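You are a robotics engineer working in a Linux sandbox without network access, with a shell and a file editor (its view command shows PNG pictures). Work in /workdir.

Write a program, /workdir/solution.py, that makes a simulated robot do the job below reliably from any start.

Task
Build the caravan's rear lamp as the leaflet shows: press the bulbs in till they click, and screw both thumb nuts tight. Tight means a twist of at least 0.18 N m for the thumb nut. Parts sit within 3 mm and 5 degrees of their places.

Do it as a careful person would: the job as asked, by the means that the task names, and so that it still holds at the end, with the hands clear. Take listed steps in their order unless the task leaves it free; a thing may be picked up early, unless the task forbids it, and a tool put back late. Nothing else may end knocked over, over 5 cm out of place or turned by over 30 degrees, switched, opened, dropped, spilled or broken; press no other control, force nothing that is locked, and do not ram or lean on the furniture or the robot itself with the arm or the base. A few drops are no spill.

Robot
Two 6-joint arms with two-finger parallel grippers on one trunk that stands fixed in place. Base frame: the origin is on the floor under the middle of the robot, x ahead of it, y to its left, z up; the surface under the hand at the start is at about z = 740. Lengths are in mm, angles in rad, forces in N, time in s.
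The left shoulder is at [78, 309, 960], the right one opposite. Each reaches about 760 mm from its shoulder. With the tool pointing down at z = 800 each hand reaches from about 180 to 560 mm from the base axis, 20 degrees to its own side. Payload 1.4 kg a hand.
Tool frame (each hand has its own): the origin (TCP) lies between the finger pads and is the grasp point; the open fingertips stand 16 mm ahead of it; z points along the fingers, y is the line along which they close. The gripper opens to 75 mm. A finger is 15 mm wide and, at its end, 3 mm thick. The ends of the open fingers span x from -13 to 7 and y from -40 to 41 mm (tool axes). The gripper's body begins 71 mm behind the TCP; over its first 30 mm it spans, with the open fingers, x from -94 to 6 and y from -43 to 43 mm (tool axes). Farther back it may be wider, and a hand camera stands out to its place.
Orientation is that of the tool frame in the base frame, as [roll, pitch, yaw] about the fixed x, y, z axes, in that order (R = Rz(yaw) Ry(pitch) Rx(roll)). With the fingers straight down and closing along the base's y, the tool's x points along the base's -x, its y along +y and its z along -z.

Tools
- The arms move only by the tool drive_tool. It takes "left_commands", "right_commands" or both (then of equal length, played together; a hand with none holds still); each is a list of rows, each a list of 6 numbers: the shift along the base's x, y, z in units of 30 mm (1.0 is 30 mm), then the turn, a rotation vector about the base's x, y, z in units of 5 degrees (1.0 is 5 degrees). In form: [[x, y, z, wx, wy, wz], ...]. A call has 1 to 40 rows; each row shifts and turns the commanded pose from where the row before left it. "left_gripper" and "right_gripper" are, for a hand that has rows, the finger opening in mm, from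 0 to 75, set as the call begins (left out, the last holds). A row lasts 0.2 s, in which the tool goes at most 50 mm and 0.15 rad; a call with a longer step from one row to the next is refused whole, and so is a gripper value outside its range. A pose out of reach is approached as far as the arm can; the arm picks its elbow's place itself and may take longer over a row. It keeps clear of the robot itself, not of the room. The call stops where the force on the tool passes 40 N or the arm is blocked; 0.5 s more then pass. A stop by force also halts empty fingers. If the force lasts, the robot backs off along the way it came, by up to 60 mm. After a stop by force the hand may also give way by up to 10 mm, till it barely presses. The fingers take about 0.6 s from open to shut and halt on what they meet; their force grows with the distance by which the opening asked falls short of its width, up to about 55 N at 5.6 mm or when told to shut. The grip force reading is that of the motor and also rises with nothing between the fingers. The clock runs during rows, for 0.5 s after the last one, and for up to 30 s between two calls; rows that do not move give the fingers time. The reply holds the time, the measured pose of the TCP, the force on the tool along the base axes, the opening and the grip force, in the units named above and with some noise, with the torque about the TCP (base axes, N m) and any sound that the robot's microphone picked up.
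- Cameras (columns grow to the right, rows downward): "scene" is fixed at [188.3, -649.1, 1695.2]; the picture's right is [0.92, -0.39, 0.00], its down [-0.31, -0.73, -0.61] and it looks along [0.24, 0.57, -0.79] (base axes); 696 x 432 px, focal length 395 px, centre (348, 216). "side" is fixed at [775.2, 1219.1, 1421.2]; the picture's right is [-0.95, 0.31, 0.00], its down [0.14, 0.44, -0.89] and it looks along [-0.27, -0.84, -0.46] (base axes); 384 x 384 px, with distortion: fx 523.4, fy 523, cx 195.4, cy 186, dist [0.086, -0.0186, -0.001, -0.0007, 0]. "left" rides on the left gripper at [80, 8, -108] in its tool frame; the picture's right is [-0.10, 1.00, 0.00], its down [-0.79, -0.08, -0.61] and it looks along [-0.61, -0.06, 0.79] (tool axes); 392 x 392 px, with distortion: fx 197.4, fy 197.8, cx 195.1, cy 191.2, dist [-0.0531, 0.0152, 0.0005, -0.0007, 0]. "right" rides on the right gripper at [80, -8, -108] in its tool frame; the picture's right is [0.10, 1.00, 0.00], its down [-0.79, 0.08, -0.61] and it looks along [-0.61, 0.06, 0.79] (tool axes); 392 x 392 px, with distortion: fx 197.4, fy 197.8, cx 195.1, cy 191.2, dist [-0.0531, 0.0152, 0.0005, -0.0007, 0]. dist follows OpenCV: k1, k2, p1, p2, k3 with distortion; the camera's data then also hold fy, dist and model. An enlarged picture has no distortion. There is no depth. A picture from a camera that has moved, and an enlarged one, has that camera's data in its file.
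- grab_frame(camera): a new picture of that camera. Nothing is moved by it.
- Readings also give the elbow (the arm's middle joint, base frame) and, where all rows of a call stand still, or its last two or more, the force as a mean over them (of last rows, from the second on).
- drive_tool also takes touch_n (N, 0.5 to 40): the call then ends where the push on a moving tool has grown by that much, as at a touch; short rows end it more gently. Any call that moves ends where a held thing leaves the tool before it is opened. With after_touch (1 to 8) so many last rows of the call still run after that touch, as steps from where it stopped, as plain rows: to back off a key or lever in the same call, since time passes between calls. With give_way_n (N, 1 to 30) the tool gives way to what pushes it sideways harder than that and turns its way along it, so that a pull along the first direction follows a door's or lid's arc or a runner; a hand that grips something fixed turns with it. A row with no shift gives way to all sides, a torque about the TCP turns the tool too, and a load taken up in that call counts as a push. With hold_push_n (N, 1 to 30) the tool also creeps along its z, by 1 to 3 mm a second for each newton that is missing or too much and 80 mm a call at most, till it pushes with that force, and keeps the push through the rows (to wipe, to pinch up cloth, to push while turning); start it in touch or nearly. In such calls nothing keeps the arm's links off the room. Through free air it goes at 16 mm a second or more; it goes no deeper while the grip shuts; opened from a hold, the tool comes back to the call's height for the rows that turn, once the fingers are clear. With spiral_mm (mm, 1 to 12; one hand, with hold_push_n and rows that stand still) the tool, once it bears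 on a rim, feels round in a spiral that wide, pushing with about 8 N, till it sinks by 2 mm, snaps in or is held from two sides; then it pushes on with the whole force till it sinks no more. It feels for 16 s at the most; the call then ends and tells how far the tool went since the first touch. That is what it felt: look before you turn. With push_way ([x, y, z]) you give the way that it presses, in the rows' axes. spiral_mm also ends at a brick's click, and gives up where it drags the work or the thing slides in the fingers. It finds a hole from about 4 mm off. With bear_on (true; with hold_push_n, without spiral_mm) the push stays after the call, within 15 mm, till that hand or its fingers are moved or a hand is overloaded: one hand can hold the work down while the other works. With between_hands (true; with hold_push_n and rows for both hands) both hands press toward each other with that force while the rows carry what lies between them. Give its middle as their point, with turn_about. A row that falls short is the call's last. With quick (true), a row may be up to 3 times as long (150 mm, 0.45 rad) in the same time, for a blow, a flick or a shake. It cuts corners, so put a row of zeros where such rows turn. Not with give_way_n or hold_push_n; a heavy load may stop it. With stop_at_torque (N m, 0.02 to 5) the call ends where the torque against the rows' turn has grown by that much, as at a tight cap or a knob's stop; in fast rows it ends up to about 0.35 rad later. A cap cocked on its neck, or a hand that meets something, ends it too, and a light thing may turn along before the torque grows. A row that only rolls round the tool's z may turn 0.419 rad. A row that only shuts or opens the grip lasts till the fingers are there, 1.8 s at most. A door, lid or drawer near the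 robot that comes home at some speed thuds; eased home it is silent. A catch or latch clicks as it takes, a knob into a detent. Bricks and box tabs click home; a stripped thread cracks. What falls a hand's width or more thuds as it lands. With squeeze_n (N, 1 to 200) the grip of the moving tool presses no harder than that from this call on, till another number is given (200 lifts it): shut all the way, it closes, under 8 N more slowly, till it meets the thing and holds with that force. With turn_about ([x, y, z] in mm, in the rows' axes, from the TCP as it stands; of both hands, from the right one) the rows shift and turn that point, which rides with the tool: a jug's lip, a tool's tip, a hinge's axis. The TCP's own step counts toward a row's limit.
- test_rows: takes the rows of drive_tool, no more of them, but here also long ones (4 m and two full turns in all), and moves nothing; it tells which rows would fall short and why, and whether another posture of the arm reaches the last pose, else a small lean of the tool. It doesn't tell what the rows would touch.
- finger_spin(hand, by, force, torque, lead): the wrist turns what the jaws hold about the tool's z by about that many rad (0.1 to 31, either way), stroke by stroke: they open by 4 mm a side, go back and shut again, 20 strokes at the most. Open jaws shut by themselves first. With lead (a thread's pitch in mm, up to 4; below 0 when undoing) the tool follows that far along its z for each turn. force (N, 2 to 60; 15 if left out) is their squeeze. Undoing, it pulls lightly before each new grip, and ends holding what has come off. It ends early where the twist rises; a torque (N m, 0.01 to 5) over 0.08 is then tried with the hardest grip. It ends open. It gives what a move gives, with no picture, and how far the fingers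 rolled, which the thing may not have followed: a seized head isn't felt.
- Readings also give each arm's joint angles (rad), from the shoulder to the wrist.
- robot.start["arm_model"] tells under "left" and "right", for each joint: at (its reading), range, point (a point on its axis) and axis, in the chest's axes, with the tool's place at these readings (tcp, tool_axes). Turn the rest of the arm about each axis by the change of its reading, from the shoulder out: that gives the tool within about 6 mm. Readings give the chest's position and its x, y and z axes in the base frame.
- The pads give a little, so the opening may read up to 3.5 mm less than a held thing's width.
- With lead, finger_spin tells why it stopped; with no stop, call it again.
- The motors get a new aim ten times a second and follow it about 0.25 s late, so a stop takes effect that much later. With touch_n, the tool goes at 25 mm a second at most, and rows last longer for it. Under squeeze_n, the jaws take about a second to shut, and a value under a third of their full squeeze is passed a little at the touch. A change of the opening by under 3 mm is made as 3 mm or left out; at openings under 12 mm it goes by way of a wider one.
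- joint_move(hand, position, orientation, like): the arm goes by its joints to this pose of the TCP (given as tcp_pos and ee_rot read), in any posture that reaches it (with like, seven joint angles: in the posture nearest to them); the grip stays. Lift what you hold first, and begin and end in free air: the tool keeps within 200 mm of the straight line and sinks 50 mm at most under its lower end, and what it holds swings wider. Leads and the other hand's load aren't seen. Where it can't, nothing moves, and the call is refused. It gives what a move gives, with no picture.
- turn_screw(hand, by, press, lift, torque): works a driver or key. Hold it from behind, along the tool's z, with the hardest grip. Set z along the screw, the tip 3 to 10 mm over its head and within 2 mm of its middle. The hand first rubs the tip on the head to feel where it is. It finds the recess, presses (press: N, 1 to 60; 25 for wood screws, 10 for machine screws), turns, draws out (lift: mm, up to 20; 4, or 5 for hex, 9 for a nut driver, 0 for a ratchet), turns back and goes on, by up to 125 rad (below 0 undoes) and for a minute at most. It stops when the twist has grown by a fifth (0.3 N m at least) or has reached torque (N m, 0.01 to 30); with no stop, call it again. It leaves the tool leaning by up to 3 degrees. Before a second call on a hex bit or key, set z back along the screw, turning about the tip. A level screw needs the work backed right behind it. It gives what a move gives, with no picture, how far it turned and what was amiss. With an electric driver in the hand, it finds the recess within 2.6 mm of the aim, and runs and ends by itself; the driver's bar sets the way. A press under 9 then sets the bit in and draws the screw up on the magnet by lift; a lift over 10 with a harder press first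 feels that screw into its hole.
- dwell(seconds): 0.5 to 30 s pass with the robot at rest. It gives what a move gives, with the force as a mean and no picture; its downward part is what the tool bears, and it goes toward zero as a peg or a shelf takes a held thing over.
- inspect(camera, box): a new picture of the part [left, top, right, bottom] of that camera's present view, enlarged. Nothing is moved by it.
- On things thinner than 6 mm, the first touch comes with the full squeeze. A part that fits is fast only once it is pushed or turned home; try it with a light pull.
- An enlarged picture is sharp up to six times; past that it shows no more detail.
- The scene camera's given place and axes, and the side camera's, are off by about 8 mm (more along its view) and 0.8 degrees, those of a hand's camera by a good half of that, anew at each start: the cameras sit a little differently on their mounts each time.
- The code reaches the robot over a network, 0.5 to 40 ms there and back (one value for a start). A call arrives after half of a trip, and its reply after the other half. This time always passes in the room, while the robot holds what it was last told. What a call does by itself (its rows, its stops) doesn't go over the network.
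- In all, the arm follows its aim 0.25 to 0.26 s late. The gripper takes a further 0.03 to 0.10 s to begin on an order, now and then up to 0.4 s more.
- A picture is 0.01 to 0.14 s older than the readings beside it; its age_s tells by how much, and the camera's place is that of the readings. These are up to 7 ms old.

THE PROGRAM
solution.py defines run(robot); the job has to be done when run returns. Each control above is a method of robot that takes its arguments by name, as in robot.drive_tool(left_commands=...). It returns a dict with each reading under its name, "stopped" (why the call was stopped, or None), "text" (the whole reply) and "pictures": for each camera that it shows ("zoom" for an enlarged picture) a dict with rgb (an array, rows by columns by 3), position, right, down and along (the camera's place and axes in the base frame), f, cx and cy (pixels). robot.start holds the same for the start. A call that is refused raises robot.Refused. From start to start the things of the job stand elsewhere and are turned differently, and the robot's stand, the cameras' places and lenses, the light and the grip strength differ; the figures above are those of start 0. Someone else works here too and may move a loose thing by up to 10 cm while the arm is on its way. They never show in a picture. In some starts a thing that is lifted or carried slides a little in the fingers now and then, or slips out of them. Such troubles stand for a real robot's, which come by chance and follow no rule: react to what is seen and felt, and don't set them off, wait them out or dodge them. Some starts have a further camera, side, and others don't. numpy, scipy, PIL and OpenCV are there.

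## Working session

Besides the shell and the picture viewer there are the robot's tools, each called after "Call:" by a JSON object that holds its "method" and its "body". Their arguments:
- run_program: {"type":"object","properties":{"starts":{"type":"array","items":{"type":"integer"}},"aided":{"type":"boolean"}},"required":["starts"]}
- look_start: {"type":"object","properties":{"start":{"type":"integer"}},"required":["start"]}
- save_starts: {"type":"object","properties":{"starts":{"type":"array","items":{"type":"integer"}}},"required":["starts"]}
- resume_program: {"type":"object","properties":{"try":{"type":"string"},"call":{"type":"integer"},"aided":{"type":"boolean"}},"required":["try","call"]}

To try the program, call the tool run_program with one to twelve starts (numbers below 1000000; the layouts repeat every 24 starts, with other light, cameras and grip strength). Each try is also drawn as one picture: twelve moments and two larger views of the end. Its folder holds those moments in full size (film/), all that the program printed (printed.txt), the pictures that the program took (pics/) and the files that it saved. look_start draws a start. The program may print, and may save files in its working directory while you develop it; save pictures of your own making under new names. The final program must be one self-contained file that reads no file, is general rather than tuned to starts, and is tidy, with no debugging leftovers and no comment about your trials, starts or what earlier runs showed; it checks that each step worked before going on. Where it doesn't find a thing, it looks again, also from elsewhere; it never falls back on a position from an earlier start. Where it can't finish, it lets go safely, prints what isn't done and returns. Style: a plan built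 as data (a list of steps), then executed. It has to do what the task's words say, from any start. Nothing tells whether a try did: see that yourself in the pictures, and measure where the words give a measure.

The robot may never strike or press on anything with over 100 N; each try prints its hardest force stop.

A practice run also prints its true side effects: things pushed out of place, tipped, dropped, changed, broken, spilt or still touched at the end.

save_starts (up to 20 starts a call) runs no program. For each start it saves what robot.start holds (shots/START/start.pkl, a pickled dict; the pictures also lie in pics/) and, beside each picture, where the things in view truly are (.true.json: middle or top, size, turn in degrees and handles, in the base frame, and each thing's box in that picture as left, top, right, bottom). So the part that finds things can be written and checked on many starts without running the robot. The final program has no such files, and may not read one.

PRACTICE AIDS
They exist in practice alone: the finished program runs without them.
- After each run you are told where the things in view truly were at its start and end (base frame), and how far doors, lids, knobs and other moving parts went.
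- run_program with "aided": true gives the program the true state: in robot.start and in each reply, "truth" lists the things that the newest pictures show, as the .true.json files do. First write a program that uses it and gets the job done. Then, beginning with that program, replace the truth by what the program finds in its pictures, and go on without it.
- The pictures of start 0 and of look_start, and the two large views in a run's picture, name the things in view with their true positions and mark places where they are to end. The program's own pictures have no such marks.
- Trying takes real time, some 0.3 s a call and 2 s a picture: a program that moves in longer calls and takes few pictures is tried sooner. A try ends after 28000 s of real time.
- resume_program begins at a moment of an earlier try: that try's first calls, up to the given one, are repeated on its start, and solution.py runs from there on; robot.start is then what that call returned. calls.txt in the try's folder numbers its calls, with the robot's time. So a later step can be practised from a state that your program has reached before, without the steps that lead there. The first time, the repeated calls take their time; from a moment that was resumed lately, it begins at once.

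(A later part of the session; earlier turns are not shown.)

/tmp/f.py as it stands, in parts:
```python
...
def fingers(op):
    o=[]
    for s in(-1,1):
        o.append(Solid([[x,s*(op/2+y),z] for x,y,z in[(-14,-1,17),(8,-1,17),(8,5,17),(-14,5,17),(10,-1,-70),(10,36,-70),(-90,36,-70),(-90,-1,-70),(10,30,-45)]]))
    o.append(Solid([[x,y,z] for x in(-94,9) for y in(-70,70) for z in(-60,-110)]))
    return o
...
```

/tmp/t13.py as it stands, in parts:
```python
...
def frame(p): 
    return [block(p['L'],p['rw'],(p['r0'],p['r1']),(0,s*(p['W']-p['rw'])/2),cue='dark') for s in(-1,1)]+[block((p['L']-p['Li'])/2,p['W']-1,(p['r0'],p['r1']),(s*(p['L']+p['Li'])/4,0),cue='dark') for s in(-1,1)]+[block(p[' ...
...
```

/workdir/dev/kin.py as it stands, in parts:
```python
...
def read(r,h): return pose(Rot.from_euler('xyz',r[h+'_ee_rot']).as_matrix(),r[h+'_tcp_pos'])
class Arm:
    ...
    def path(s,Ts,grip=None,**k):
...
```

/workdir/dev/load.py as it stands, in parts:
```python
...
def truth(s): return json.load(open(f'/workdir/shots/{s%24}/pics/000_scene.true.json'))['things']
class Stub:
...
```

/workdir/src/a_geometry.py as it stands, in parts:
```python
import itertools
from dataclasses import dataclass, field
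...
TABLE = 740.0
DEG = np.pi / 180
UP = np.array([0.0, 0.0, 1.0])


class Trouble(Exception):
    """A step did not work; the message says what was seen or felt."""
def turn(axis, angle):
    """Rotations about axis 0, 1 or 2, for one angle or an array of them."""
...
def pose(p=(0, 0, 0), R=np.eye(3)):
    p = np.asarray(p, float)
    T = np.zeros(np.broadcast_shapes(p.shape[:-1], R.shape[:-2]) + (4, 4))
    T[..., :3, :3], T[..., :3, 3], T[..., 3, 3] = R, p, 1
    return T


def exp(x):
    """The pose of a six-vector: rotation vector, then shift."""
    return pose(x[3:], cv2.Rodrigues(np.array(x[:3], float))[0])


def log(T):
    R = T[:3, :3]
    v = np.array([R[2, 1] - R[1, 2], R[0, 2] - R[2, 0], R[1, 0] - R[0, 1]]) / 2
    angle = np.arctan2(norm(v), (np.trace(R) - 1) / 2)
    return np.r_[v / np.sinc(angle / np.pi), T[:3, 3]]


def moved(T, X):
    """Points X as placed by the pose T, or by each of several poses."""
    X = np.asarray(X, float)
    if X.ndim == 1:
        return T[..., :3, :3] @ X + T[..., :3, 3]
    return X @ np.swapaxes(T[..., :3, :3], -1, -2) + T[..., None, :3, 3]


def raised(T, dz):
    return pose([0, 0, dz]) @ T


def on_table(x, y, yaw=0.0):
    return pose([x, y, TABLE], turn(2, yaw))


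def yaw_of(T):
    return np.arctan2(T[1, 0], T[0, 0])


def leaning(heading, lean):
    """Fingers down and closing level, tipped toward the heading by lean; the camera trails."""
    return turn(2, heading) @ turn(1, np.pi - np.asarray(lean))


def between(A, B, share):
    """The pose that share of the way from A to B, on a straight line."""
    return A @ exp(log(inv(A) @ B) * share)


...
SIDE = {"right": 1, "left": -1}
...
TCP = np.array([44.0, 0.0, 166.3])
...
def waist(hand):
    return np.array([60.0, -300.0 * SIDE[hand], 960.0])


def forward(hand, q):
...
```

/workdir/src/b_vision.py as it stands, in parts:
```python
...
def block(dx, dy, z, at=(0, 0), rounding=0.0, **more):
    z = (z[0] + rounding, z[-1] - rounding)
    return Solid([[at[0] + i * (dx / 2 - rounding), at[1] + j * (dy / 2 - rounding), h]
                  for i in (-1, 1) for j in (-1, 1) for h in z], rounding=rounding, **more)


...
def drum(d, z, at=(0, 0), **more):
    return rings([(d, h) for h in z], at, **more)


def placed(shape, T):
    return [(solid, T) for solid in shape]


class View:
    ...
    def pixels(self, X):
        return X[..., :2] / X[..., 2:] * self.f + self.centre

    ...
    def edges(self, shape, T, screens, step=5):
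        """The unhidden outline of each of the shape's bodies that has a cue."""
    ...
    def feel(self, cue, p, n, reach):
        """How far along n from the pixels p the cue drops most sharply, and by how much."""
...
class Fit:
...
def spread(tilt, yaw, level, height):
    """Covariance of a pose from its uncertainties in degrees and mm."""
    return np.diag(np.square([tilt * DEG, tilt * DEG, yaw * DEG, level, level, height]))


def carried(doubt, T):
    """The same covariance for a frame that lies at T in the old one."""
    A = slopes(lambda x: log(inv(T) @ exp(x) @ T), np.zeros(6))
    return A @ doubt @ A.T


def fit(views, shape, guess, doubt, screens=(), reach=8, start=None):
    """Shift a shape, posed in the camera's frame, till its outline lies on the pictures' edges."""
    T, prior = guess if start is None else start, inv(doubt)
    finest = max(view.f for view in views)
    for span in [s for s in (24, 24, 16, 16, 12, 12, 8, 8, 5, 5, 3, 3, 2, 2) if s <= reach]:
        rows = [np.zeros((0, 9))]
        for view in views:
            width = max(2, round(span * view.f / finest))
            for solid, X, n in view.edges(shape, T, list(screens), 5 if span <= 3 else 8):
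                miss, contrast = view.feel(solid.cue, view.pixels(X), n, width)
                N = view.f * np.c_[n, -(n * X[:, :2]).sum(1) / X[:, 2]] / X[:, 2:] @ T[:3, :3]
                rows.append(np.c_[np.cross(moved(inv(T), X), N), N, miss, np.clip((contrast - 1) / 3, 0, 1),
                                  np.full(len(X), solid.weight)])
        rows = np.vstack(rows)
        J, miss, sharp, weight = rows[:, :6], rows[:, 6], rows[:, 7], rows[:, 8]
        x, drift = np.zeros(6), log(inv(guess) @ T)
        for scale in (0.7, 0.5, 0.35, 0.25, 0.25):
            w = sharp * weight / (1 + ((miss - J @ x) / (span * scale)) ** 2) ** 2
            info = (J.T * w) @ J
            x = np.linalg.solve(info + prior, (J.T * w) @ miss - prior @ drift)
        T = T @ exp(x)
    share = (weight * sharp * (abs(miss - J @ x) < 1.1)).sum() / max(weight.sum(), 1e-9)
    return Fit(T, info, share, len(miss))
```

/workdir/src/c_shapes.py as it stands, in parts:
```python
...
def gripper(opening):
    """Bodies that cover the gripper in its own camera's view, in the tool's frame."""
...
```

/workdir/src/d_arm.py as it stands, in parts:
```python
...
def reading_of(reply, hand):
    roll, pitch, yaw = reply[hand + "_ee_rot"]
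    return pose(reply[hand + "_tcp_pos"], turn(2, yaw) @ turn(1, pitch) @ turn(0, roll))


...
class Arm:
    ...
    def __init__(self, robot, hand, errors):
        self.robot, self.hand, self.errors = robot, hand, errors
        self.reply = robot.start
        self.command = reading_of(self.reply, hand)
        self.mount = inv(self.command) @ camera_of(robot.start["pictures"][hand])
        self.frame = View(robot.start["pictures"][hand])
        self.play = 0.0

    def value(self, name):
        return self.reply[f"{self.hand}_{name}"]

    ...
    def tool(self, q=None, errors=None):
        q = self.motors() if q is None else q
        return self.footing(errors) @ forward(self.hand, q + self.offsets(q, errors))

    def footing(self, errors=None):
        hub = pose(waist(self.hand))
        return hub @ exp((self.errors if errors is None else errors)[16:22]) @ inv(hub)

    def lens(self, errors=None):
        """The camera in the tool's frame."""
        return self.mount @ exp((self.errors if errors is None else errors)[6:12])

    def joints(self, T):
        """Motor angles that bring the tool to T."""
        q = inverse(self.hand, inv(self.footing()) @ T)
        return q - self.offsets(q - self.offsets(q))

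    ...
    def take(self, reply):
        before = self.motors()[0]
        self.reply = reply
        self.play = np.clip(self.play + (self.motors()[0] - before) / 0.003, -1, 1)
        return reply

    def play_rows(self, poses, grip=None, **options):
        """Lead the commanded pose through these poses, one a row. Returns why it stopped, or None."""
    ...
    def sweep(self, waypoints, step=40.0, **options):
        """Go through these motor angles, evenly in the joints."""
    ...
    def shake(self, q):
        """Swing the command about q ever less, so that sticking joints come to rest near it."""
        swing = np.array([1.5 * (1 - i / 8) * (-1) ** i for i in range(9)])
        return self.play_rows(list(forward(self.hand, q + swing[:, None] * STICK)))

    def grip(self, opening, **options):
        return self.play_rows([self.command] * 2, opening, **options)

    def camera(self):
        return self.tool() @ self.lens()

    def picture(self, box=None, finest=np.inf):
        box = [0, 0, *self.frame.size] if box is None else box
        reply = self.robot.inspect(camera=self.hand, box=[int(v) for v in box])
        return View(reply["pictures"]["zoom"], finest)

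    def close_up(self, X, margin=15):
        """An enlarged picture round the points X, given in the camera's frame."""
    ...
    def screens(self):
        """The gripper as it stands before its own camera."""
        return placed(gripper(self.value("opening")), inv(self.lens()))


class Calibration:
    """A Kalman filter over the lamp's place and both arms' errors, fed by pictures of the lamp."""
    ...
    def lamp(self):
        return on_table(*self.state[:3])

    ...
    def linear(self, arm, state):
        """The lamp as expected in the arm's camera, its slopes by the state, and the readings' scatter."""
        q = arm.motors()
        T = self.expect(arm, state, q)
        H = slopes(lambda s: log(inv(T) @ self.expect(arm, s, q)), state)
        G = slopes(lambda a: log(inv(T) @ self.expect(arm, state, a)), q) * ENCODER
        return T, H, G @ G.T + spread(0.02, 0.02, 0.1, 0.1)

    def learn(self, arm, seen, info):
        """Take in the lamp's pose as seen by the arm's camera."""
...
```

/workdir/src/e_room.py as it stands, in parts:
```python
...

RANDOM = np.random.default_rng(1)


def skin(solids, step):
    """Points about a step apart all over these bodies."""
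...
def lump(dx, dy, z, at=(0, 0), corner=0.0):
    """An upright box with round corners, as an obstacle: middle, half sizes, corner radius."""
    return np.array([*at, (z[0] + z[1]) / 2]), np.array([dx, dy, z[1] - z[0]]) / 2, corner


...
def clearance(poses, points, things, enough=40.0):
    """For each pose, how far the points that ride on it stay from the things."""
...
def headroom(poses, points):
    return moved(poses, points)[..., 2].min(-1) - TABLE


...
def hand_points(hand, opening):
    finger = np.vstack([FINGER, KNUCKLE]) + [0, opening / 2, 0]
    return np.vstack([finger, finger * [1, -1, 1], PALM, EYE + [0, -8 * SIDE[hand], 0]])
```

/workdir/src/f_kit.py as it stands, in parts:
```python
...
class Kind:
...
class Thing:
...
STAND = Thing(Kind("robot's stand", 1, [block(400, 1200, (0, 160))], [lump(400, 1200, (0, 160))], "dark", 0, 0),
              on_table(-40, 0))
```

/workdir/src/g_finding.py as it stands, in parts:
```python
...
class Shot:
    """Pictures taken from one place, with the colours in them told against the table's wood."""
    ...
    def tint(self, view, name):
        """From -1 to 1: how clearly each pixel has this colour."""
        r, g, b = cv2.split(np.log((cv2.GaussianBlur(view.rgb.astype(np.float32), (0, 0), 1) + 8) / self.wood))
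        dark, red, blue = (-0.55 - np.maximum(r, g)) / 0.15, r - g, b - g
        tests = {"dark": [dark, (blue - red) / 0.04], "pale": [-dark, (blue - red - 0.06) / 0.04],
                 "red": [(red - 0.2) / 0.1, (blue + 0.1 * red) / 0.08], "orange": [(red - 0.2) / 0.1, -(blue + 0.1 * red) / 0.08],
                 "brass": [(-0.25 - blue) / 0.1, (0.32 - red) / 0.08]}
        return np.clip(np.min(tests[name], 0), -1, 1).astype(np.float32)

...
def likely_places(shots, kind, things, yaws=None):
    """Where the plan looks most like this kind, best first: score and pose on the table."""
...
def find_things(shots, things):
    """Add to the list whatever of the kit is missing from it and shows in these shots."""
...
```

```bash
cd /workdir && python - <<'E'
p='src/g_finding.py'; s=open(p).read()
s=s.replace('"red": [(red - 0.2) / 0.1, (blue + 0.1 * red) / 0.08], "orange": [(red - 0.2) / 0.1, -(blue + 0.1 * red) / 0.08],','"red": [(red - 0.25) / 0.1, (blue + 0.15) / 0.08], "orange": [(red - 0.2) / 0.1, -(blue + 0.15) / 0.08],')
open(p,'w').write(s)
p='src/b_vision.py'; s=open(p).read()
a=s.index('def fit(views')
s=s[:a]+'''def fit(views, shape, guess, doubt, screens=(), reach=8, start=None):
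    """Shift a shape, posed in the camera's frame, till its outline lies on the pictures' edges.

    Beside the pose it solves for how far all edges seem swollen, so that blur does not pass for nearness."""
    T, prior = guess if start is None else start, np.diag([0.0] * 6 + [10.0])
    prior[:6, :6] = inv(doubt)
    finest = max(view.f for view in views)
    for span in [s for s in (24, 24, 16, 16, 12, 12, 8, 8, 5, 5, 3, 3, 2, 2) if s <= reach]:
        rows = [np.zeros((0, 10))]
        for view in views:
            width = max(2, round(span * view.f / finest))
            for solid, X, n in view.edges(shape, T, list(screens), 5 if span <= 3 else 8):
                miss, contrast = view.feel(solid.cue, view.pixels(X), n, width)
                N = view.f * np.c_[n, -(n * X[:, :2]).sum(1) / X[:, 2]] / X[:, 2:] @ T[:3, :3]
                rows.append(np.c_[np.cross(moved(inv(T), X), N), N, view.f / X[:, 2] * (span <= 3), miss,
                                  np.clip((contrast - 1) / 3, 0, 1), np.full(len(X), solid.weight)])
        rows = np.vstack(rows)
        J, miss, sharp, weight = rows[:, :7], rows[:, 7], rows[:, 8], rows[:, 9]
        x, drift = np.zeros(7), np.r_[log(inv(guess) @ T), 0]
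        for scale in (1.0, 0.7, 0.5, 0.35, 0.35):
            w = sharp * weight / (1 + ((miss - J @ x) / (span * scale)) ** 2) ** 2
            info = (J.T * w) @ J
            x = np.linalg.solve(info + prior, (J.T * w) @ miss - prior @ drift)
        T = T @ exp(x[:6])
    share = (weight * sharp * (abs(miss - J @ x) < 1.1)).sum() / max(weight.sum(), 1e-9)
    return Fit(T, info[:6, :6] - np.outer(info[:6, 6], info[6, :6]) / (info[6, 6] + prior[6, 6]), share, len(miss))


def seek(views, shape, guess, doubt, screens, good, tries=20):
    """The same from scattered first guesses, till one of them is good."""
    best = None
    for attempt in range(tries):
        start = guess @ exp(RANDOM.multivariate_normal(np.zeros(6), doubt) * (attempt > 0))
        found = fit(views, shape, guess, doubt, screens, 12, start)
        if best is None or found.share * np.sqrt(found.count) > best.share * np.sqrt(best.count):
            best = found
        if best.share > good:
            break
    return best


'''
open(p,'w').write(s)
p='src/e_room.py'; s=open(p).read()
s=s.replace("RANDOM = np.random.default_rng(1)\n\n\n","\n")
open(p,'w').write(s)
p='src/a_geometry.py'; s=open(p).read()
s=s.replace("UP = np.array([0.0, 0.0, 1.0])\n","UP = np.array([0.0, 0.0, 1.0])\nRANDOM = np.random.default_rng(1)\n")
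open(p,'w').write(s)
p='src/d_arm.py'; s=open(p).read()
s=s.replace('''    def grip(self, opening, **options):''','''    def line(self, T, step=15.0, **options):
        """Take the tool straight to T."""
        A, B = self.command, forward(self.hand, self.joints(T))
        way = log(inv(A) @ B)
        n = int(max(norm(way[:3]) / 0.1, norm(way[3:]) / step)) + 1
        return self.play_rows([between(A, B, (i + 1) / n) for i in range(n)], **options)

    def settle(self, T, within=1.0, tries=4, point=(0, 0, 0)):
        """Bring a point of the tool this near to where T puts it. Returns how far off it stays."""
        for attempt in range(tries):
            self.shake(self.joints(T))
            self.command = between(self.command, reading_of(self.reply, self.hand), 0.6 if attempt else 1.0)
            miss = norm((moved(self.tool(), point) - moved(T, point)) * [1, 1, 0.6])
            note("settle", attempt, (moved(self.tool(), point) - moved(T, point)))
            if miss < within:
                break
        return miss

    def above(self, T, height):
        """T raised, and drawn in toward the arm as far as reach demands."""
        inward = (waist(self.hand) - T[:3, 3]) * [1, 1, 0]
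        options = pose(np.outer(np.arange(0, 100, 4), inward / norm(inward)) + height * UP) @ T
        return options[np.minimum(self.slack(options), 0.08).argmax()]

    def grip(self, opening, **options):''')
s=s.replace("        self.play = 0.0\n","        self.play = 0.0\n        self.load, self.hold = None, None      # the thing in the fingers, and its pose in the tool's frame\n")
s=s.replace("return placed(gripper(self.value(\"opening\")), inv(self.lens()))","return placed(gripper(self.value(\"opening\")), inv(self.lens()))")
open(p,'w').write(s)
E
cat > src/h_grasps.py <<'E'
# ---------------------------------------------------------------- choosing grasps


@dataclass(eq=False)
class Grip:
    """A family of tool poses in a part's frame, which differ in lean and in depth."""
    poses: np.ndarray
    cost: np.ndarray
    spins: np.ndarray    # turns of the part that leave the grip as it is
    width: float
    opening: float
    squeeze: float
    fits: bool = True    # whether the part can be fitted to the lamp from this grip


def grip_on(middles, leans, depths, spins, width, opening, squeeze, fits=True, price=0.0):
    """Middles are poses whose y is the closing line; the part's middle lies depth beyond the TCP."""
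    choices = list(itertools.product(middles, leans, depths))
    poses = [middle @ pose(R=leaning(0, lean * DEG)) @ pose([2, 0, -depth]) for middle, lean, depth in choices]
    cost = [price + abs(lean) / 150 + (depth - min(depths)) / 40 for _, lean, depth in choices]
    return Grip(np.array(poses), np.array(cost), pose(R=turn(2, np.array(spins) * DEG)), width, opening, squeeze, fits)


def middle(x=0.0, z=0.0, yaw=0.0):
    return pose([x, 0, z], turn(2, yaw * DEG))


ROUND, HALF = range(0, 360, 10), (0, 180)
LEANS = range(-20, 55, 4)
LENS_GRIPS = [grip_on([middle(0, 38, yaw) for yaw in (0, 90)], LEANS, (0,), HALF, 56, 75, 25)]
GRIPS = {
    REFLECTOR: [grip_on([middle(0, 12)], LEANS, (5, 8, 11), ROUND, 46, 64, 25)],
    NUT: [grip_on([middle(0, 11)], LEANS, (7, 10), ROUND, 28, 46, 30)],
    BULB: [grip_on([middle(0, GLASS)], range(-135, 136, 3), (6, 8, 10), ROUND, 25, 43, 30)],
    FRAME: [grip_on([middle(x, 7) for x in (-40, -20, 0, 20, 40)], range(-12, 30, 4), (11,), HALF, 72, 75, 55),
            grip_on([middle(149.5, 7, yaw) for yaw in (-90, 90)], LEANS, (11, 13), HALF, 57, 73, 55, fits=False)],
    RED: LENS_GRIPS, ORANGE: LENS_GRIPS, WHITE: LENS_GRIPS,
}
BAD = -9.0


def rate(arm, grip, T, things, lift):
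    """For a part at T, the merit of each of the grip's poses at its best spin, and the poses so spun."""
    spun = grip.spins[:, None] @ grip.poses
    tools, merit = T @ spun, np.full(spun.shape[:2], BAD)
    slack = arm.slack(tools)
    able = (slack > 0.02) & (tools[..., 2, 2] < -0.4)
    able[able] = arm.slack(raised(tools[able], lift)) > 0
    points = hand_points(arm.hand, grip.opening)
    tips = points[:, 2] > -30
    able[able] = (headroom(tools[able], points[tips]) > 1.2) & (headroom(tools[able], points[~tips]) > 5)
    if able.any():
        room = np.minimum(clearance(tools[able], points, things, 20.0), headroom(tools[able], points[~tips]))
        merit[able] = np.where(room > 2.5, np.sqrt(abs(room) / 20) + np.sqrt(np.minimum(slack[able], 0.4) / 0.4), BAD)
    best = merit.argmax(0), np.arange(len(grip.poses))
    return merit[best] - grip.cost, spun[best]


@dataclass
class Move:
    """Take a part by the tool pose take (in its frame) and set it down at place, where that pose is put."""
    merit: float
    arm: Arm
    grip: Grip
    take: np.ndarray
    put: np.ndarray
    place: np.ndarray


def ratings(arms, kind, T, things, lift=25):
    return {(arm, grip): rate(arm, grip, T, things, lift) for arm in arms for grip in GRIPS[kind]}


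def best_move(here, there, place):
    moves = []
    for (arm, grip), (merit, puts) in there.items():
        both = np.minimum(here[arm, grip][0], merit) + 0.2 * (here[arm, grip][0] + merit)
        k = both.argmax()
        moves.append(Move(both[k], arm, grip, here[arm, grip][1][k], puts[k], place))
    return max(moves, key=lambda move: move.merit)


def free_places(kind, things, count):
    """Random places on the table with room for this kind of part."""
    n = 40 * count
    places = pose(np.c_[RANDOM.uniform(260, 620, n), RANDOM.uniform(-480, 480, n), np.full(n, TABLE)],
                  turn(2, RANDOM.uniform(0, 2 * np.pi, n))) @ kind.rest
    return places[clearance(places, outside(kind), things) > 22][:count]


@functools.cache
def outside(kind):
    return skin([block(2 * half[0], 2 * half[1], (at[2] - half[2], at[2] + half[2]), at[:2]) if not corner
                 else drum(2 * corner, (at[2] - half[2], at[2] + half[2]), at[:2]) for at, half, corner in kind.lumps], 14)


def next_move(arms, thing, goal, things, lift):
    """The move to the goal, or else the first of two by way of a place on the table; None if there is neither."""
    others = [t for t in things if t is not thing]
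    here = ratings(arms, thing.kind, thing.T, others)
    there = {key: value for key, value in ratings(arms, thing.kind, goal, others, lift).items() if key[1].fits}
    best = best_move(here, there, goal)
    most, ceiling = best.merit, min(best_move(here, here, None).merit, best_move(there, there, None).merit)
    for tried, place in enumerate(free_places(thing.kind, others, 200)):
        if ceiling < 0 or most > ceiling - (0.6 if tried < 40 else 1.2) and most > 0:
            break
        via = ratings(arms, thing.kind, place, others)
        first = best_move(here, via, place)
        merit = min(first.merit, best_move(via, there, goal).merit) - 0.3
        if merit > most:
            best, most = first, merit
    return best if most > -1 else None


E
sed -i 's/^import itertools/import functools\nimport itertools/' src/a_geometry.py
cat >> dev/load.py <<'E'
def note(*a): pass
E
cat > /tmp/t20.py <<'E'
exec(open('/workdir/dev/load.py').read())
C=pickle.load(open('/workdir/dev/cal007.pkl','rb'))
LEAF={0:(757,-15),1:(751,34),2:(752,166),3:(703,-44),4:(717,-21),5:(736,96),6:(756,8),7:(699,-35),8:(729,116),9:(719,-107),10:(767,-4),11:(730,-18)}
KN={'lens frame':FRAME,'lamp reflector':REFLECTOR,'light bulb':BULB,'bulb holder':HOLDER,'thumb nut':NUT,'red lens':RED,'orange lens':ORANGE,'white lens':WHITE}
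def world(s):
    cal=Calibration(Stub(s)); cal.state[:3]=496,round(C[s][1]/50)*50,0
    th=[Thing(BASE,cal.lamp()),STAND,Thing(LEAFLET,on_table(*LEAF[s])@LEAFLET.rest)]
    for t in truth(s):
        k=KN[t['name']]; T=on_table(*t['centre'][:2],t['yaw']*DEG)
        th.append(Thing(k,T@(pose([10,0,0]) if k is BULB else pose())@k.rest))
    return cal,th
STEPS=[(REFLECTOR,y,PAD_TOP,0,25) for y in SOCKETS]+[(BULB,y,26,0,25) for y in SOCKETS]+[(k,y,DECK,90,55) for k,y in zip((ORANGE,RED,WHITE,RED),SOCKETS)]+[(FRAME,0,24,90,60)]+[(NUT,y,36,0,20) for y in STUDS]
if __name__=='__main__':
  for s in map(int,sys.argv[1:]):
    cal,th=world(s); arms=list(cal.arms.values()); o=[]; t0=time.time()
    for k,y,z,yaw,lift in STEPS:
        goal=cal.lamp()@pose([0,y,z],turn(2,yaw*DEG)); thing=max([t for t in th if t.kind is k and not t.fitted],key=lambda t:t.T[1,3]); w=k.name[:2]
        for i in range(3):
            m=next_move(arms,thing,goal,th,lift)
            if m is None: w+=f'!{min(norm((thing.T[:3,3]-waist(h))[:2]) for h in SIDE):.0f}'; break
            lean=lambda T:np.degrees(np.arcsin(-T[2,0]))
            w+=f' {m.arm.hand[0]}{m.merit:.1f}'+(f'({lean(m.place@m.put):.0f})' if m.place is goal and k in(BULB,FRAME,NUT) else ''); thing.T=m.place
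            if m.place is goal: break
        thing.T=goal; thing.fitted=True; o.append(w)
    print(s,*o,round(time.time()-t0),sep='|')
E
python /tmp/t20.py 0 1 2 3 4 5 & python /tmp/t20.py 6 7 8 9 10 11 > /tmp/o2; wait; cat /tmp/o2
```

```text
0|re l2.2|re l1.9|re r2.1|re r2.2|bu r2.4 l1.6(-36)|bu r1.4(-36)|bu r1.2 r1.6(42)|bu r1.8 r1.6(42)|or l2.5|re l2.5|wh l2.4|re r2.2|fr!663|th l2.2(0)|th l2.3 r2.2(0)|8
1|re l2.3|re l1.9|re l2.2|re r1.0|bu r1.4(66)|bu r1.5(45)|bu r1.4(42)|bu!652|or l2.6|re l2.1 l2.6|wh l2.6|re r2.1|fr r2.2 l2.1(4)|th l2.2(0)|th r1.8(32)|11
2|re l2.3|re l1.9|re r1.8|re r1.9|bu!624|bu r2.0 l1.6(-36)|bu l1.6(-36)|bu r1.4(-39)|or r2.2 l2.6|re l2.6|wh l2.6|re l2.6|fr!601|th l2.2(0)|th l2.0(20)|9
3|re l2.2|re l2.0|re r2.0|re r2.2|bu l1.6(-33)|bu r1.5(-42)|bu r1.6(42)|bu r1.1 l1.6(42)|or r2.4|re l2.0|wh l2.8 r2.6|re r2.6|fr!627|th l2.2(0)|th l1.0 r2.2(0)|7
4|re l2.2|re l1.7|re r2.2|re r2.3|bu r0.8 r1.4(66)|bu r1.6(-36)|bu r1.6(-33)|bu r1.8 r1.6(-33)|or r2.4|re l2.4|wh l2.7 r2.5|re r2.3|fr l2.5 r2.2(0)|th l2.2(0)|th l2.3 r2.2(0)|9
5|re l2.3|re l2.0|re l2.3|re r1.9|bu r2.0 l1.6(-36)|bu r2.3 l1.6(-36)|bu r1.6(42)|bu r2.1 l1.6(-33)|or l2.6|re l2.6|wh l2.3 l2.6|re l2.6|fr l2.5 l2.2(0)|th l2.2(0)|th l2.0(20)|12
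6|re l1.6|re l2.3|re r1.9|re r1.9|bu l1.5(54)|bu r1.5(45)|bu!612|bu r1.6(-36)|or l2.2|re l2.6|wh l2.6|re r2.4|fr!646|th l1.8(32)|th l1.8(32)|6
7|re l2.2|re r2.1|re r2.2|re r2.3|bu r1.9 r1.6(42)|bu!658|bu r1.7 r1.5(51)|bu!625|or r2.3|re l2.4|wh r2.5|re r2.4 r2.6|fr!625|th l2.2(0)|th l2.3 r2.2(0)|8
8|re l2.2|re l2.2|re r1.6|re r2.2|bu r1.3(63)|bu!619|bu r1.5 r1.6(42)|bu r1.8 l1.6(42)|or l2.3|re l2.5|wh l2.5|re r2.5|fr!625|th l2.2(0)|th l1.7(32)|9
9|re l1.9|re l2.1|re r2.1|re r2.2|bu r2.2 l1.6(-36)|bu!581|bu r1.9 r1.6(42)|bu!715|or r2.7 l2.6|re l2.5|wh l2.4 l2.4|re r2.6|fr!613|th l1.7(40)|th r2.2(0)|10
10|re l2.2|re l2.0|re r1.8|re r2.3|bu l1.7 l1.6(-33)|bu r2.0 r1.6(42)|bu r1.6(42)|bu r1.6(-33)|or l2.5|re r2.5|wh l2.0 r2.6|re r2.6|fr!659|th l2.2(0)|th l2.4 r2.2(0)|9
11|re l2.2|re r2.1|re r1.6|re r2.3|bu r1.4(-33)|bu r1.0 l1.5(51)|bu!716|bu r1.7 r1.6(42)|or r2.8 l2.2|re l2.4|wh l2.8 r2.6|re r2.6|fr l2.3 r2.2(0)|th l2.2(0)|th r1.9(24)|10
```

```bash
cd /workdir
sed -i 's/grip_on(\[middle(149.5, 7, yaw) for yaw in (-90, 90)\], LEANS, (11, 13)/grip_on([middle(149.5, z, yaw) for yaw in (-90, 90) for z in (7, 9, 11)], LEANS, (12,)/' src/h_grasps.py
cat > src/i_bench.py <<'E'
# ---------------------------------------------------------------- the bench: what is where, and getting about

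PARK = (-35, 8)
SURVEY = ((40, 24), (45, 4), (5, 24), (5, 4), (-30, 24), PARK)      # swing toward the middle and lean (degrees)


def posture(hand, swing, lean):
    return np.array([SIDE[hand] * swing * DEG, 0.25, 1.45, np.pi - lean * DEG - 1.7, 0, 0])


class Bench:
    def __init__(self, robot):
        self.robot, self.calibration = robot, Calibration(robot)
        self.arms = list(self.calibration.arms.values())
        self.lamp = Thing(BASE, self.calibration.lamp(), fitted=True)
        self.things = [self.lamp, STAND]
        self.out = None                      # the arm that is away from its parking place

    def others(self, *but):
        held = [arm.load for arm in self.arms]
        return [thing for thing in self.things if thing not in held and thing not in but]

    # -- moving

    def room(self, arm, poses):
        """How far hand and load stay from everything at these poses of the tool."""
        points = hand_points(arm.hand, arm.value("opening"))
        if arm.load:
            points = np.vstack([points, moved(arm.hold, outside(arm.load.kind))])
        return np.minimum(clearance(poses, points, self.others()), headroom(poses, points))

    def travel(self, arm, T, opening=None):
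        """Go to T through free air, the other arm parked."""
        if self.out not in (None, arm):
            self.park(self.out)
        self.out = arm
        start = arm.tool()
        enough = min(30, *self.room(arm, np.array([start, T]))) - 3
        routes = []
        for rise, fall in ((0, 0), (50, 0), (0, 50), (50, 50), (110, 50), (50, 110), (110, 110), (180, 180)):
            stops = [arm.joints(arm.above(P, up) if up else P) for P, up in ((start, 0), (start, rise), (T, fall), (T, 0))]
            room = self.room(arm, arm.tool(np.vstack([np.linspace(a, b, 24) for a, b in zip(stops, stops[1:])])))
            routes.append((room.min(), stops))
            if room.min() >= enough and room[26:46].min() >= enough + 2:
                break
        room, stops = routes[-1] if routes[-1][0] >= enough else max(routes, key=lambda route: route[0])
        note("travel", len(routes), room, enough)
        stopped = arm.sweep([np.clip(q, LOW, HIGH) for q in stops[1:]], grip=opening)
        if stopped:
            raise Trouble(f"the {arm.hand} arm was stopped on its way: {stopped}")

    def park(self, arm):
        self.out = arm
        self.travel(arm, arm.tool(posture(arm.hand, *PARK)), None if arm.load else 75)
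        self.out = None

    def viewpoints(self, arm, targets, ahead, count):
        """Free poses, as unlike as can be, that have one of the targets this far ahead of the fingers."""
        n, draw = 3000, RANDOM.uniform
        P = targets[RANDOM.integers(len(targets), size=n)]
        way = P - waist(arm.hand)
        R = (leaning(np.arctan2(way[:, 1], way[:, 0]), draw(-15, 45, n) * DEG)
             @ turn(0, draw(-40, 40, n) * DEG) @ turn(2, draw(-100, 100, n) * DEG))
        offset = np.c_[draw(-0.1, 0.5, n), draw(-0.2, 0.2, n), np.ones(n)] * draw(*ahead, (n, 1))
        T = pose(P - (R @ offset[..., None])[..., 0], R)
        T = T[arm.slack(T) > 0.1]
        T = T[headroom(T, hand_points(arm.hand, 75)) > 100]
        T = T[self.room(arm, T) >= 40]
        Q, chosen = arm.joints(T) * [1, 1, 1, 1, 1, 0.5], [0]
        while len(chosen) < min(count, len(T)):
            chosen.append(np.min([norm(Q - Q[k], axis=1) for k in chosen], 0).argmax())
        return T[chosen[:len(T)]]

    # -- looking

    def shoot(self, arm):
        arm.rest()
        w, h = arm.frame.size
        return Shot(arm, [arm.picture([left, 0, left + 0.55 * w, 0.55 * h]) for left in (0, 0.45 * w)])

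    def screens(self, arm, *but):
        """All that may stand before the arm's camera."""
        eye = inv(arm.camera())
        bodies = arm.screens() + [b for thing in self.others(*but) for b in placed(thing.kind.shape, eye @ thing.T)]
        if arm.load and arm.load not in but:
            bodies += placed(arm.load.kind.shape, inv(arm.lens()) @ arm.hold)
        return bodies

    def sight_lamp(self, arm, spans=((-185, 0), (0, 185)), guess=None):
        """Measure the lamp from where the arm is and learn from it. Returns its pose as seen, or None."""
        arm.rest()
        T, H, scatter = self.calibration.linear(arm, self.calibration.state)
        doubt = 4 * (H @ self.calibration.cover @ H.T + scatter)
        if guess is not None:
            T, doubt = inv(arm.camera()) @ guess, spread(2, 2, 10, 15)
        screens = self.screens(arm, self.lamp)
        if np.trace(doubt[3:, 3:]) > 60:
            T = seek([arm.picture()], LAMP, T, doubt, screens, 0.8, 30).T
        views = [arm.close_up(moved(T, [[x, y, DECK] for x in (-50, 50) for y in span]), 5) for span in spans]
        found = fit(views, LAMP, T, doubt + spread(0.3, 0.3, 1, 1), screens, 8)
        note("lamp", arm.hand, found.share, found.count, (arm.camera() @ found.T)[:3, 3] - self.lamp.T[:3, 3], show=(views, LAMP, found.T, screens))
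        if found.share < 0.62 or found.count < 80:
            return None
        self.calibration.learn(arm, found.T, found.info)
        shift = self.calibration.lamp() @ inv(self.lamp.T)
        for thing in self.things:
            if thing.fitted:
                thing.T = shift @ thing.T
        return arm.camera() @ found.T

    def calibrate(self):
        """Find the lamp, and from many sights of it the errors of both arms."""
        for arm in self.arms:
            arm.sweep([posture(arm.hand, *PARK)], grip=75)
        for arm in self.arms:
            sights = 0
            for swing, lean in SURVEY[:4] + ((25, 30), (55, 20)):
                arm.sweep([posture(arm.hand, swing, lean)])
                if sights:
                    sights += self.sight_lamp(arm) is not None
                    if sights == 3:
                        break
                    continue
                for _, guess in itertools.islice(likely_places([self.shoot(arm)], BASE, [], np.arange(-20, 21, 2) * DEG), 2):
                    if arm is self.arms[0]:
                        self.calibration.state[:3] = *guess[:2, 3], yaw_of(guess)
                    sights = int(self.sight_lamp(arm, guess=guess) is not None)
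                    if sights:
                        break
            if not sights:
                raise Trouble(f"the {arm.hand} camera does not find the lamp's base")
            self.out = arm
            self.survey([arm], complete=False)
            for T in self.viewpoints(arm, moved(self.lamp.T, [[0, y, DECK] for y in SOCKETS]), (110, 220), 9):
                self.travel(arm, T)
                self.sight_lamp(arm)
            self.park(arm)

    def survey(self, arms=None, complete=True):
        shots = []
        for arm in arms or self.arms:
            for swing, lean in SURVEY:
                self.travel(arm, arm.tool(posture(arm.hand, swing, lean)), 75)
                shots.append(self.shoot(arm))
        self.things = [thing for thing in self.things if thing.fitted or thing is STAND]
        find_things(shots, self.things)
        note("survey", [k.name for k in LOOSE if sum(t.kind is k for t in self.things) < k.number])

    def look_at(self, arm, thing):
        """Measure a thing on the table from close by. Returns whether it is there."""
        kind = thing.kind
        arm.rest()
        view = arm.close_up(moved(inv(arm.camera()) @ thing.T, outside(kind)), 18)
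        screens, doubt = self.screens(arm, thing), carried(spread(0.2, 8, 5, 0.4), kind.rest)
        found = seek([view], kind.shape, inv(arm.camera()) @ thing.T, doubt, screens, 0.7, 8)
        T = arm.camera() @ found.T @ inv(kind.rest)
        note("look", kind.name, found.share, found.count, (arm.camera() @ found.T)[:3, 3] - thing.T[:3, 3], show=([view], kind.shape, found.T, screens))
        if found.share < 0.4 or found.count < 12:
            return False
        thing.T = on_table(*T[:2, 3], yaw_of(T)) @ kind.rest
        return True

    def look_at_load(self, arm):
        """Measure how the load sits in the fingers. Returns whether it was made out."""
        kind, guess = arm.load.kind, inv(arm.lens()) @ arm.hold
        view = arm.close_up(moved(guess, outside(kind)), 12)
        screens = self.screens(arm, *self.things)
        doubt = carried(np.diag(np.square([0.7 * DEG, 2 * DEG, 0.7 * DEG, 1, 0.5, 1])), arm.hold)
        found = seek([view], kind.shape, guess, doubt, screens, 0.7, 5)
        change = log(arm.lens() @ found.T @ inv(arm.hold))
        note("load", kind.name, found.share, found.count, change[:3] / DEG, change[3:], show=([view], kind.shape, found.T, screens))
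        if found.share < 0.4:
            return False
        arm.hold = arm.lens() @ found.T
        return True


E
cat > src/j_hands.py <<'E'
# ---------------------------------------------------------------- taking and setting down


def pick(bench, thing, move):
    arm, grip = move.arm, move.grip
    hover = arm.above(thing.T @ move.take, 60)
    bench.travel(arm, hover, grip.opening)
    arm.settle(hover, tries=1)
    if not bench.look_at(arm, thing):
        raise Trouble(f"the {thing.kind.name} is not where it was")
    T = thing.T @ move.take
    arm.line(arm.above(T, 30))
    arm.line(raised(T, 3))
    arm.settle(T, 1.2, 3)
    before = arm.tool()
    arm.grip(0, squeeze_n=grip.squeeze)
    note("gripped", arm.value("opening"), arm.value("grip_force"), log(inv(before) @ arm.tool())[3:])
    if not grip.width - 4.5 < arm.value("opening") < grip.width + 3:
        raise Trouble(f"the fingers closed to {arm.value('opening')} mm on the {thing.kind.name}")
    error = log(inv(T) @ arm.tool())
    arm.load, arm.hold = thing, inv(move.take @ exp(error * [0, 1, 0, 1, 0, 1]))
    arm.line(raised(T, 20))
    arm.line(arm.above(T, 60))
    bench.look_at_load(arm)


def let_go(bench, arm, opening):
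    arm.grip(opening)
    thing, arm.load = arm.load, None
    thing.T = arm.tool() @ arm.hold
    T = arm.tool()
    arm.line(arm.above(T, 25), step=8)
    arm.line(arm.above(T, 65))
    return thing


def set_down(bench, move):
    arm = move.arm
    T = move.place @ inv(move.put) @ inv(move.put) @ inv(arm.hold) if False else None


def tool_for(arm, place, put):
    """The tool pose that brings the load, as it really sits, to the place; spun like the planned pose put."""
    planned = place @ put @ arm.hold
    spin = yaw_of(inv(place) @ planned)
    if arm.load.kind.period not in (0, 360):
        spin = np.round(spin / np.pi) * np.pi
    return place @ pose(R=turn(2, spin)) @ inv(arm.hold)


def present(bench, arm, seat, put, height, within=0.7):
    """Hold the load this high over its seat on the lamp. Returns the tool's pose at the seat."""
    bench.travel(arm, arm.above(tool_for(arm, bench.lamp.T @ seat, put), height + 25))
    bench.look_at_load(arm)
    foot, T = arm.hold[:3, 3], tool_for(arm, bench.lamp.T @ seat, put)
    arm.settle(arm.above(T, height + 25), tries=1)
    arm.line(raised(T, height + 3))
    arm.settle(raised(T, height), 2, 2, foot)
    y = seat[1, 3]
    lamp = bench.sight_lamp(arm, ((y - 70, y + 70), (-185, 185)))
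    T = tool_for(arm, (bench.lamp.T if lamp is None else lamp) @ seat, put)
    if norm((moved(arm.tool(), foot) - moved(T, foot))[:2]) > within:
        arm.settle(raised(T, height), within, 5, foot)
    return T


def feel_in(arm, T, force, spiral=4):
    """Press the load down, feeling round for its seat. Returns how far it stays from T."""
    arm.press(force, spiral_mm=spiral)
    miss = moved(arm.tool(), arm.hold[:3, 3]) - moved(T, arm.hold[:3, 3])
    note("felt", miss, arm.reply["text"].split("\n")[0], [l for l in arm.reply["text"].split("\n") if "_" not in l.split(":")[0]][-4:])
    return miss


E
python - <<'E'
p='/workdir/src/d_arm.py'; s=open(p).read()
s=s.replace('''    def camera(self):''','''    def rest(self):
        """Let the arm come to a stand, unless it has just done so."""
        if self.rested is not self.reply:
            self.play_rows([self.command])
            self.rested = self.reply

    def press(self, force, rows=5, **options):
        """Creep straight down until the tool bears with this force."""
        down = (self.footing()[:3, :3].T @ -UP).tolist()
        self.play_rows([self.command] * rows, hold_push_n=force, push_way=down, **options)
        self.command = reading_of(self.reply, self.hand)

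    def camera(self):''')
s=s.replace("        self.play = 0.0\n","        self.play, self.rested = 0.0, None\n")
open(p,'w').write(s)
E
cat > dev/build.py <<'E'
import glob
open('/workdir/dev/built.py','w').write(''.join(open(f).read() for f in sorted(glob.glob('/workdir/src/[a-z]_*.py'))))
E
cat > dev/harness.py <<'E'
import sys,os,pickle,time,numpy as np,cv2
sys.path.insert(0,'/workdir/dev'); cv2.setNumThreads(1)
import built as B
from PIL import Image
np.set_printoptions(precision=1,suppress=True,linewidth=200)
class Spy:
    def __init__(s,robot): s.r=robot; s.start=robot.start; s.Refused=robot.Refused; s.n=0; s.t=0; s.f=open('calls.log','w')
    def __getattr__(s,name):
        fn=getattr(s.r,name)
        def call(**k):
            r=fn(**k); s.n+=1; s.t=r.get('time_s',s.t)
            if name!='inspect':
                s.f.write(f"#{s.n} {name} { {a:(len(b) if 'commands' in a else b) for a,b in k.items()} }\n"+'\n'.join(l for l in r['text'].split('\n') if not l.startswith(('left_','right_','chest','time_s')))+'\n'); s.f.flush()
                if r.get('stopped'): note('STOPPED',r['stopped'])
            return r
        return call
SPY=None; LOG=open('log.txt','w')
def note(*a,show=None):
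    fmt=lambda x: f'{x:.2f}' if isinstance(x,(float,np.floating)) else str(x)
    LOG.write(f'#{SPY.n} {SPY.t:.0f}s '+' '.join(map(fmt,a))+'\n'); LOG.flush()
    if show:
        views,shape,T,screens=show; v=views[0]; k=330/v.rgb.shape[1]; im=cv2.resize(v.rgb,None,fx=k,fy=k,interpolation=cv2.INTER_CUBIC)
        for s,X,n in v.edges(shape,T,list(screens),3/k):
            for p in v.pixels(X): im[int(p[1]*k),int(p[0]*k)]=(0,255,0)
        os.makedirs('o',exist_ok=True); Image.fromarray(im).save(f'o/{SPY.n:04d}_{a[0]}.png')
B.note=note
def named():
    d={k:v for k,v in vars(B).items() if isinstance(v,B.Kind)}; d['STAND']=B.STAND; d['STAND.kind']=B.STAND.kind; d['spy']=SPY; return d
def save(bench,tag):
    ids={id(v):k for k,v in named().items()}
    class P(pickle.Pickler):
        def persistent_id(s,o): return ids.get(id(o))
    for a in bench.arms: a.frame.cues={}; a.reply={k:v for k,v in a.reply.items() if k!='pictures'}
    P(open(f'state_{SPY.n}.pkl','wb')).dump((bench,tag)); note('CHECKPOINT',tag)
def load(run,n):
    d=named()
    class U(pickle.Unpickler):
        def persistent_load(s,k): return d[k]
    bench,tag=U(open(f'/workdir/runs/{run}/state_{n}.pkl','rb')).load(); SPY.n=n; c=bench.calibration
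    for h,a in c.arms.items(): a.errors=c.state[c.slices[h]]
    return bench,tag
def begin(robot):
    global SPY; SPY=Spy(robot); return SPY
E
cat > solution.py <<'E'
import sys; sys.path.insert(0,'/workdir/dev')
import harness as H
from built import *
def run(robot):
    spy=H.begin(robot); bench=Bench(spy); bench.calibrate(); H.save(bench,'cal')
    bench.survey(); H.save(bench,'survey')
    for y in SOCKETS:
        seat=pose([0,y,PAD_TOP]); thing=max([t for t in bench.things if t.kind is REFLECTOR and not t.fitted],key=lambda t:t.T[1,3])
        m=next_move(bench.arms,thing,bench.lamp.T@seat,bench.things,25); note('move',m.merit,m.arm.hand,np.degrees(np.arcsin(m.take[2,0])))
        pick(bench,thing,m); T=present(bench,m.arm,seat,m.put,17); feel_in(m.arm,T,8)
        let_go(bench,m.arm,60); thing.T=bench.lamp.T@seat; thing.fitted=True; H.save(bench,y)
E
python dev/build.py && cd dev && python -c "import built"
```

```text
(no output)
```

```bash
cd /workdir && python - <<'E'
p='/workdir/src/i_bench.py'; s=open(p).read()
s=s.replace("            self.survey([arm], complete=False)\n","")
s=s.replace("self.things = [self.lamp, STAND]","self.things = [self.lamp, STAND, UNSEEN]")
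s=s.replace("        T = T[headroom(T, hand_points(arm.hand, 75)) > 100]\n","")
open(p,'w').write(s)
p='/workdir/src/f_kit.py'; s=open(p).read()
s=s.rstrip()+'''
UNSEEN = Thing(Kind("table before it is looked over", 1, [], [lump(2000, 2000, (0, 60)), lump(600, 2000, (0, 280), (1000, 0))],
                    "dark", 0, 0), on_table(0, 0))


'''
open(p,'w').write(s)
p='/workdir/dev/harness.py'; s=open(p).read()
s=s.replace("d['spy']=SPY;","d['spy']=SPY; d['UNSEEN']=B.UNSEEN;")
open(p,'w').write(s)
E
sed -i 's/^def run(robot):/def run(robot):\n    note=H.note/' solution.py; python dev/build.py
```

```text
(no output)
```

Call:
{"method": "run_program", "body": {"starts": [0]}}

```text
start 0: the program ran to its end; ended at 478 s after 273 calls; force stops 1, the hardest at 40 N; side effects: none; picture: runs/009_start0/film.png
truly, at the start (base frame, mm): lamp reflector middle [647.0, 442.0, 751.0], turned -9.0 degrees; orange lens middle [373.0, -143.0, 769.0], turned -35.0 degrees; lamp reflector middle [538.0, 494.0, 751.0], turned -49.0 degrees; red lens middle [347.0, 253.0, 769.0], turned 174.0 degrees; lamp reflector middle [433.0, -240.0, 751.0], turned 173.0 degrees; white lens middle [459.0, 268.0, 769.0], turned 157.0 degrees; lamp reflector middle [569.0, -275.0, 751.0], turned -87.0 degrees; red lens middle [660.0, -311.0, 769.0], turned -58.0 degrees; lens frame middle [669.0, -37.0, 746.0], turned -94.0 degrees; light bulb middle [655.0, -399.0, 751.0], turned -30.0 degrees; light bulb middle [547.0, -526.0, 751.0], turned -63.0 degrees; light bulb middle [492.0, -278.0, 751.0], turned -134.0 degrees; light bulb middle [379.0, -306.0, 751.0], turned -179.0 degrees; thumb nut middle [581.0, 305.0, 748.0], turned -55.0 degrees; thumb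 nut middle [687.0, 302.0, 748.0], turned 67.0 degrees; bulb holder middle [540.0, -405.0, 748.0], turned -90.0 degrees
truly, at the end (base frame, mm): lamp reflector middle [495.0, 31.0, 776.0], turned -108.0 degrees; orange lens middle [373.0, -143.0, 769.0], turned -35.0 degrees; lamp reflector middle [496.0, 93.0, 776.0], turned -57.0 degrees; red lens middle [347.0, 253.0, 769.0], turned 174.0 degrees; lamp reflector middle [575.0, -126.0, 753.0], turned -136.0 degrees; white lens middle [459.0, 268.0, 769.0], turned 157.0 degrees; lamp reflector middle [495.0, -93.0, 776.0], turned 67.0 degrees; red lens middle [660.0, -311.0, 769.0], turned -58.0 degrees; lens frame middle [669.0, -37.0, 746.0], turned -94.0 degrees; light bulb middle [655.0, -399.0, 751.0], turned -30.0 degrees; light bulb middle [547.0, -526.0, 751.0], turned -63.0 degrees; light bulb middle [492.0, -278.0, 751.0], turned -134.0 degrees; light bulb middle [379.0, -306.0, 751.0], turned -179.0 degrees; thumb nut middle [581.0, 305.0, 748.0], turned -55.0 degrees; thumb nut middle [687.0, 302.0, 748.0], turned 67.0 degrees; bulb holder middle [540.0, -405.0, 748.0], turned -90.0 degrees
```

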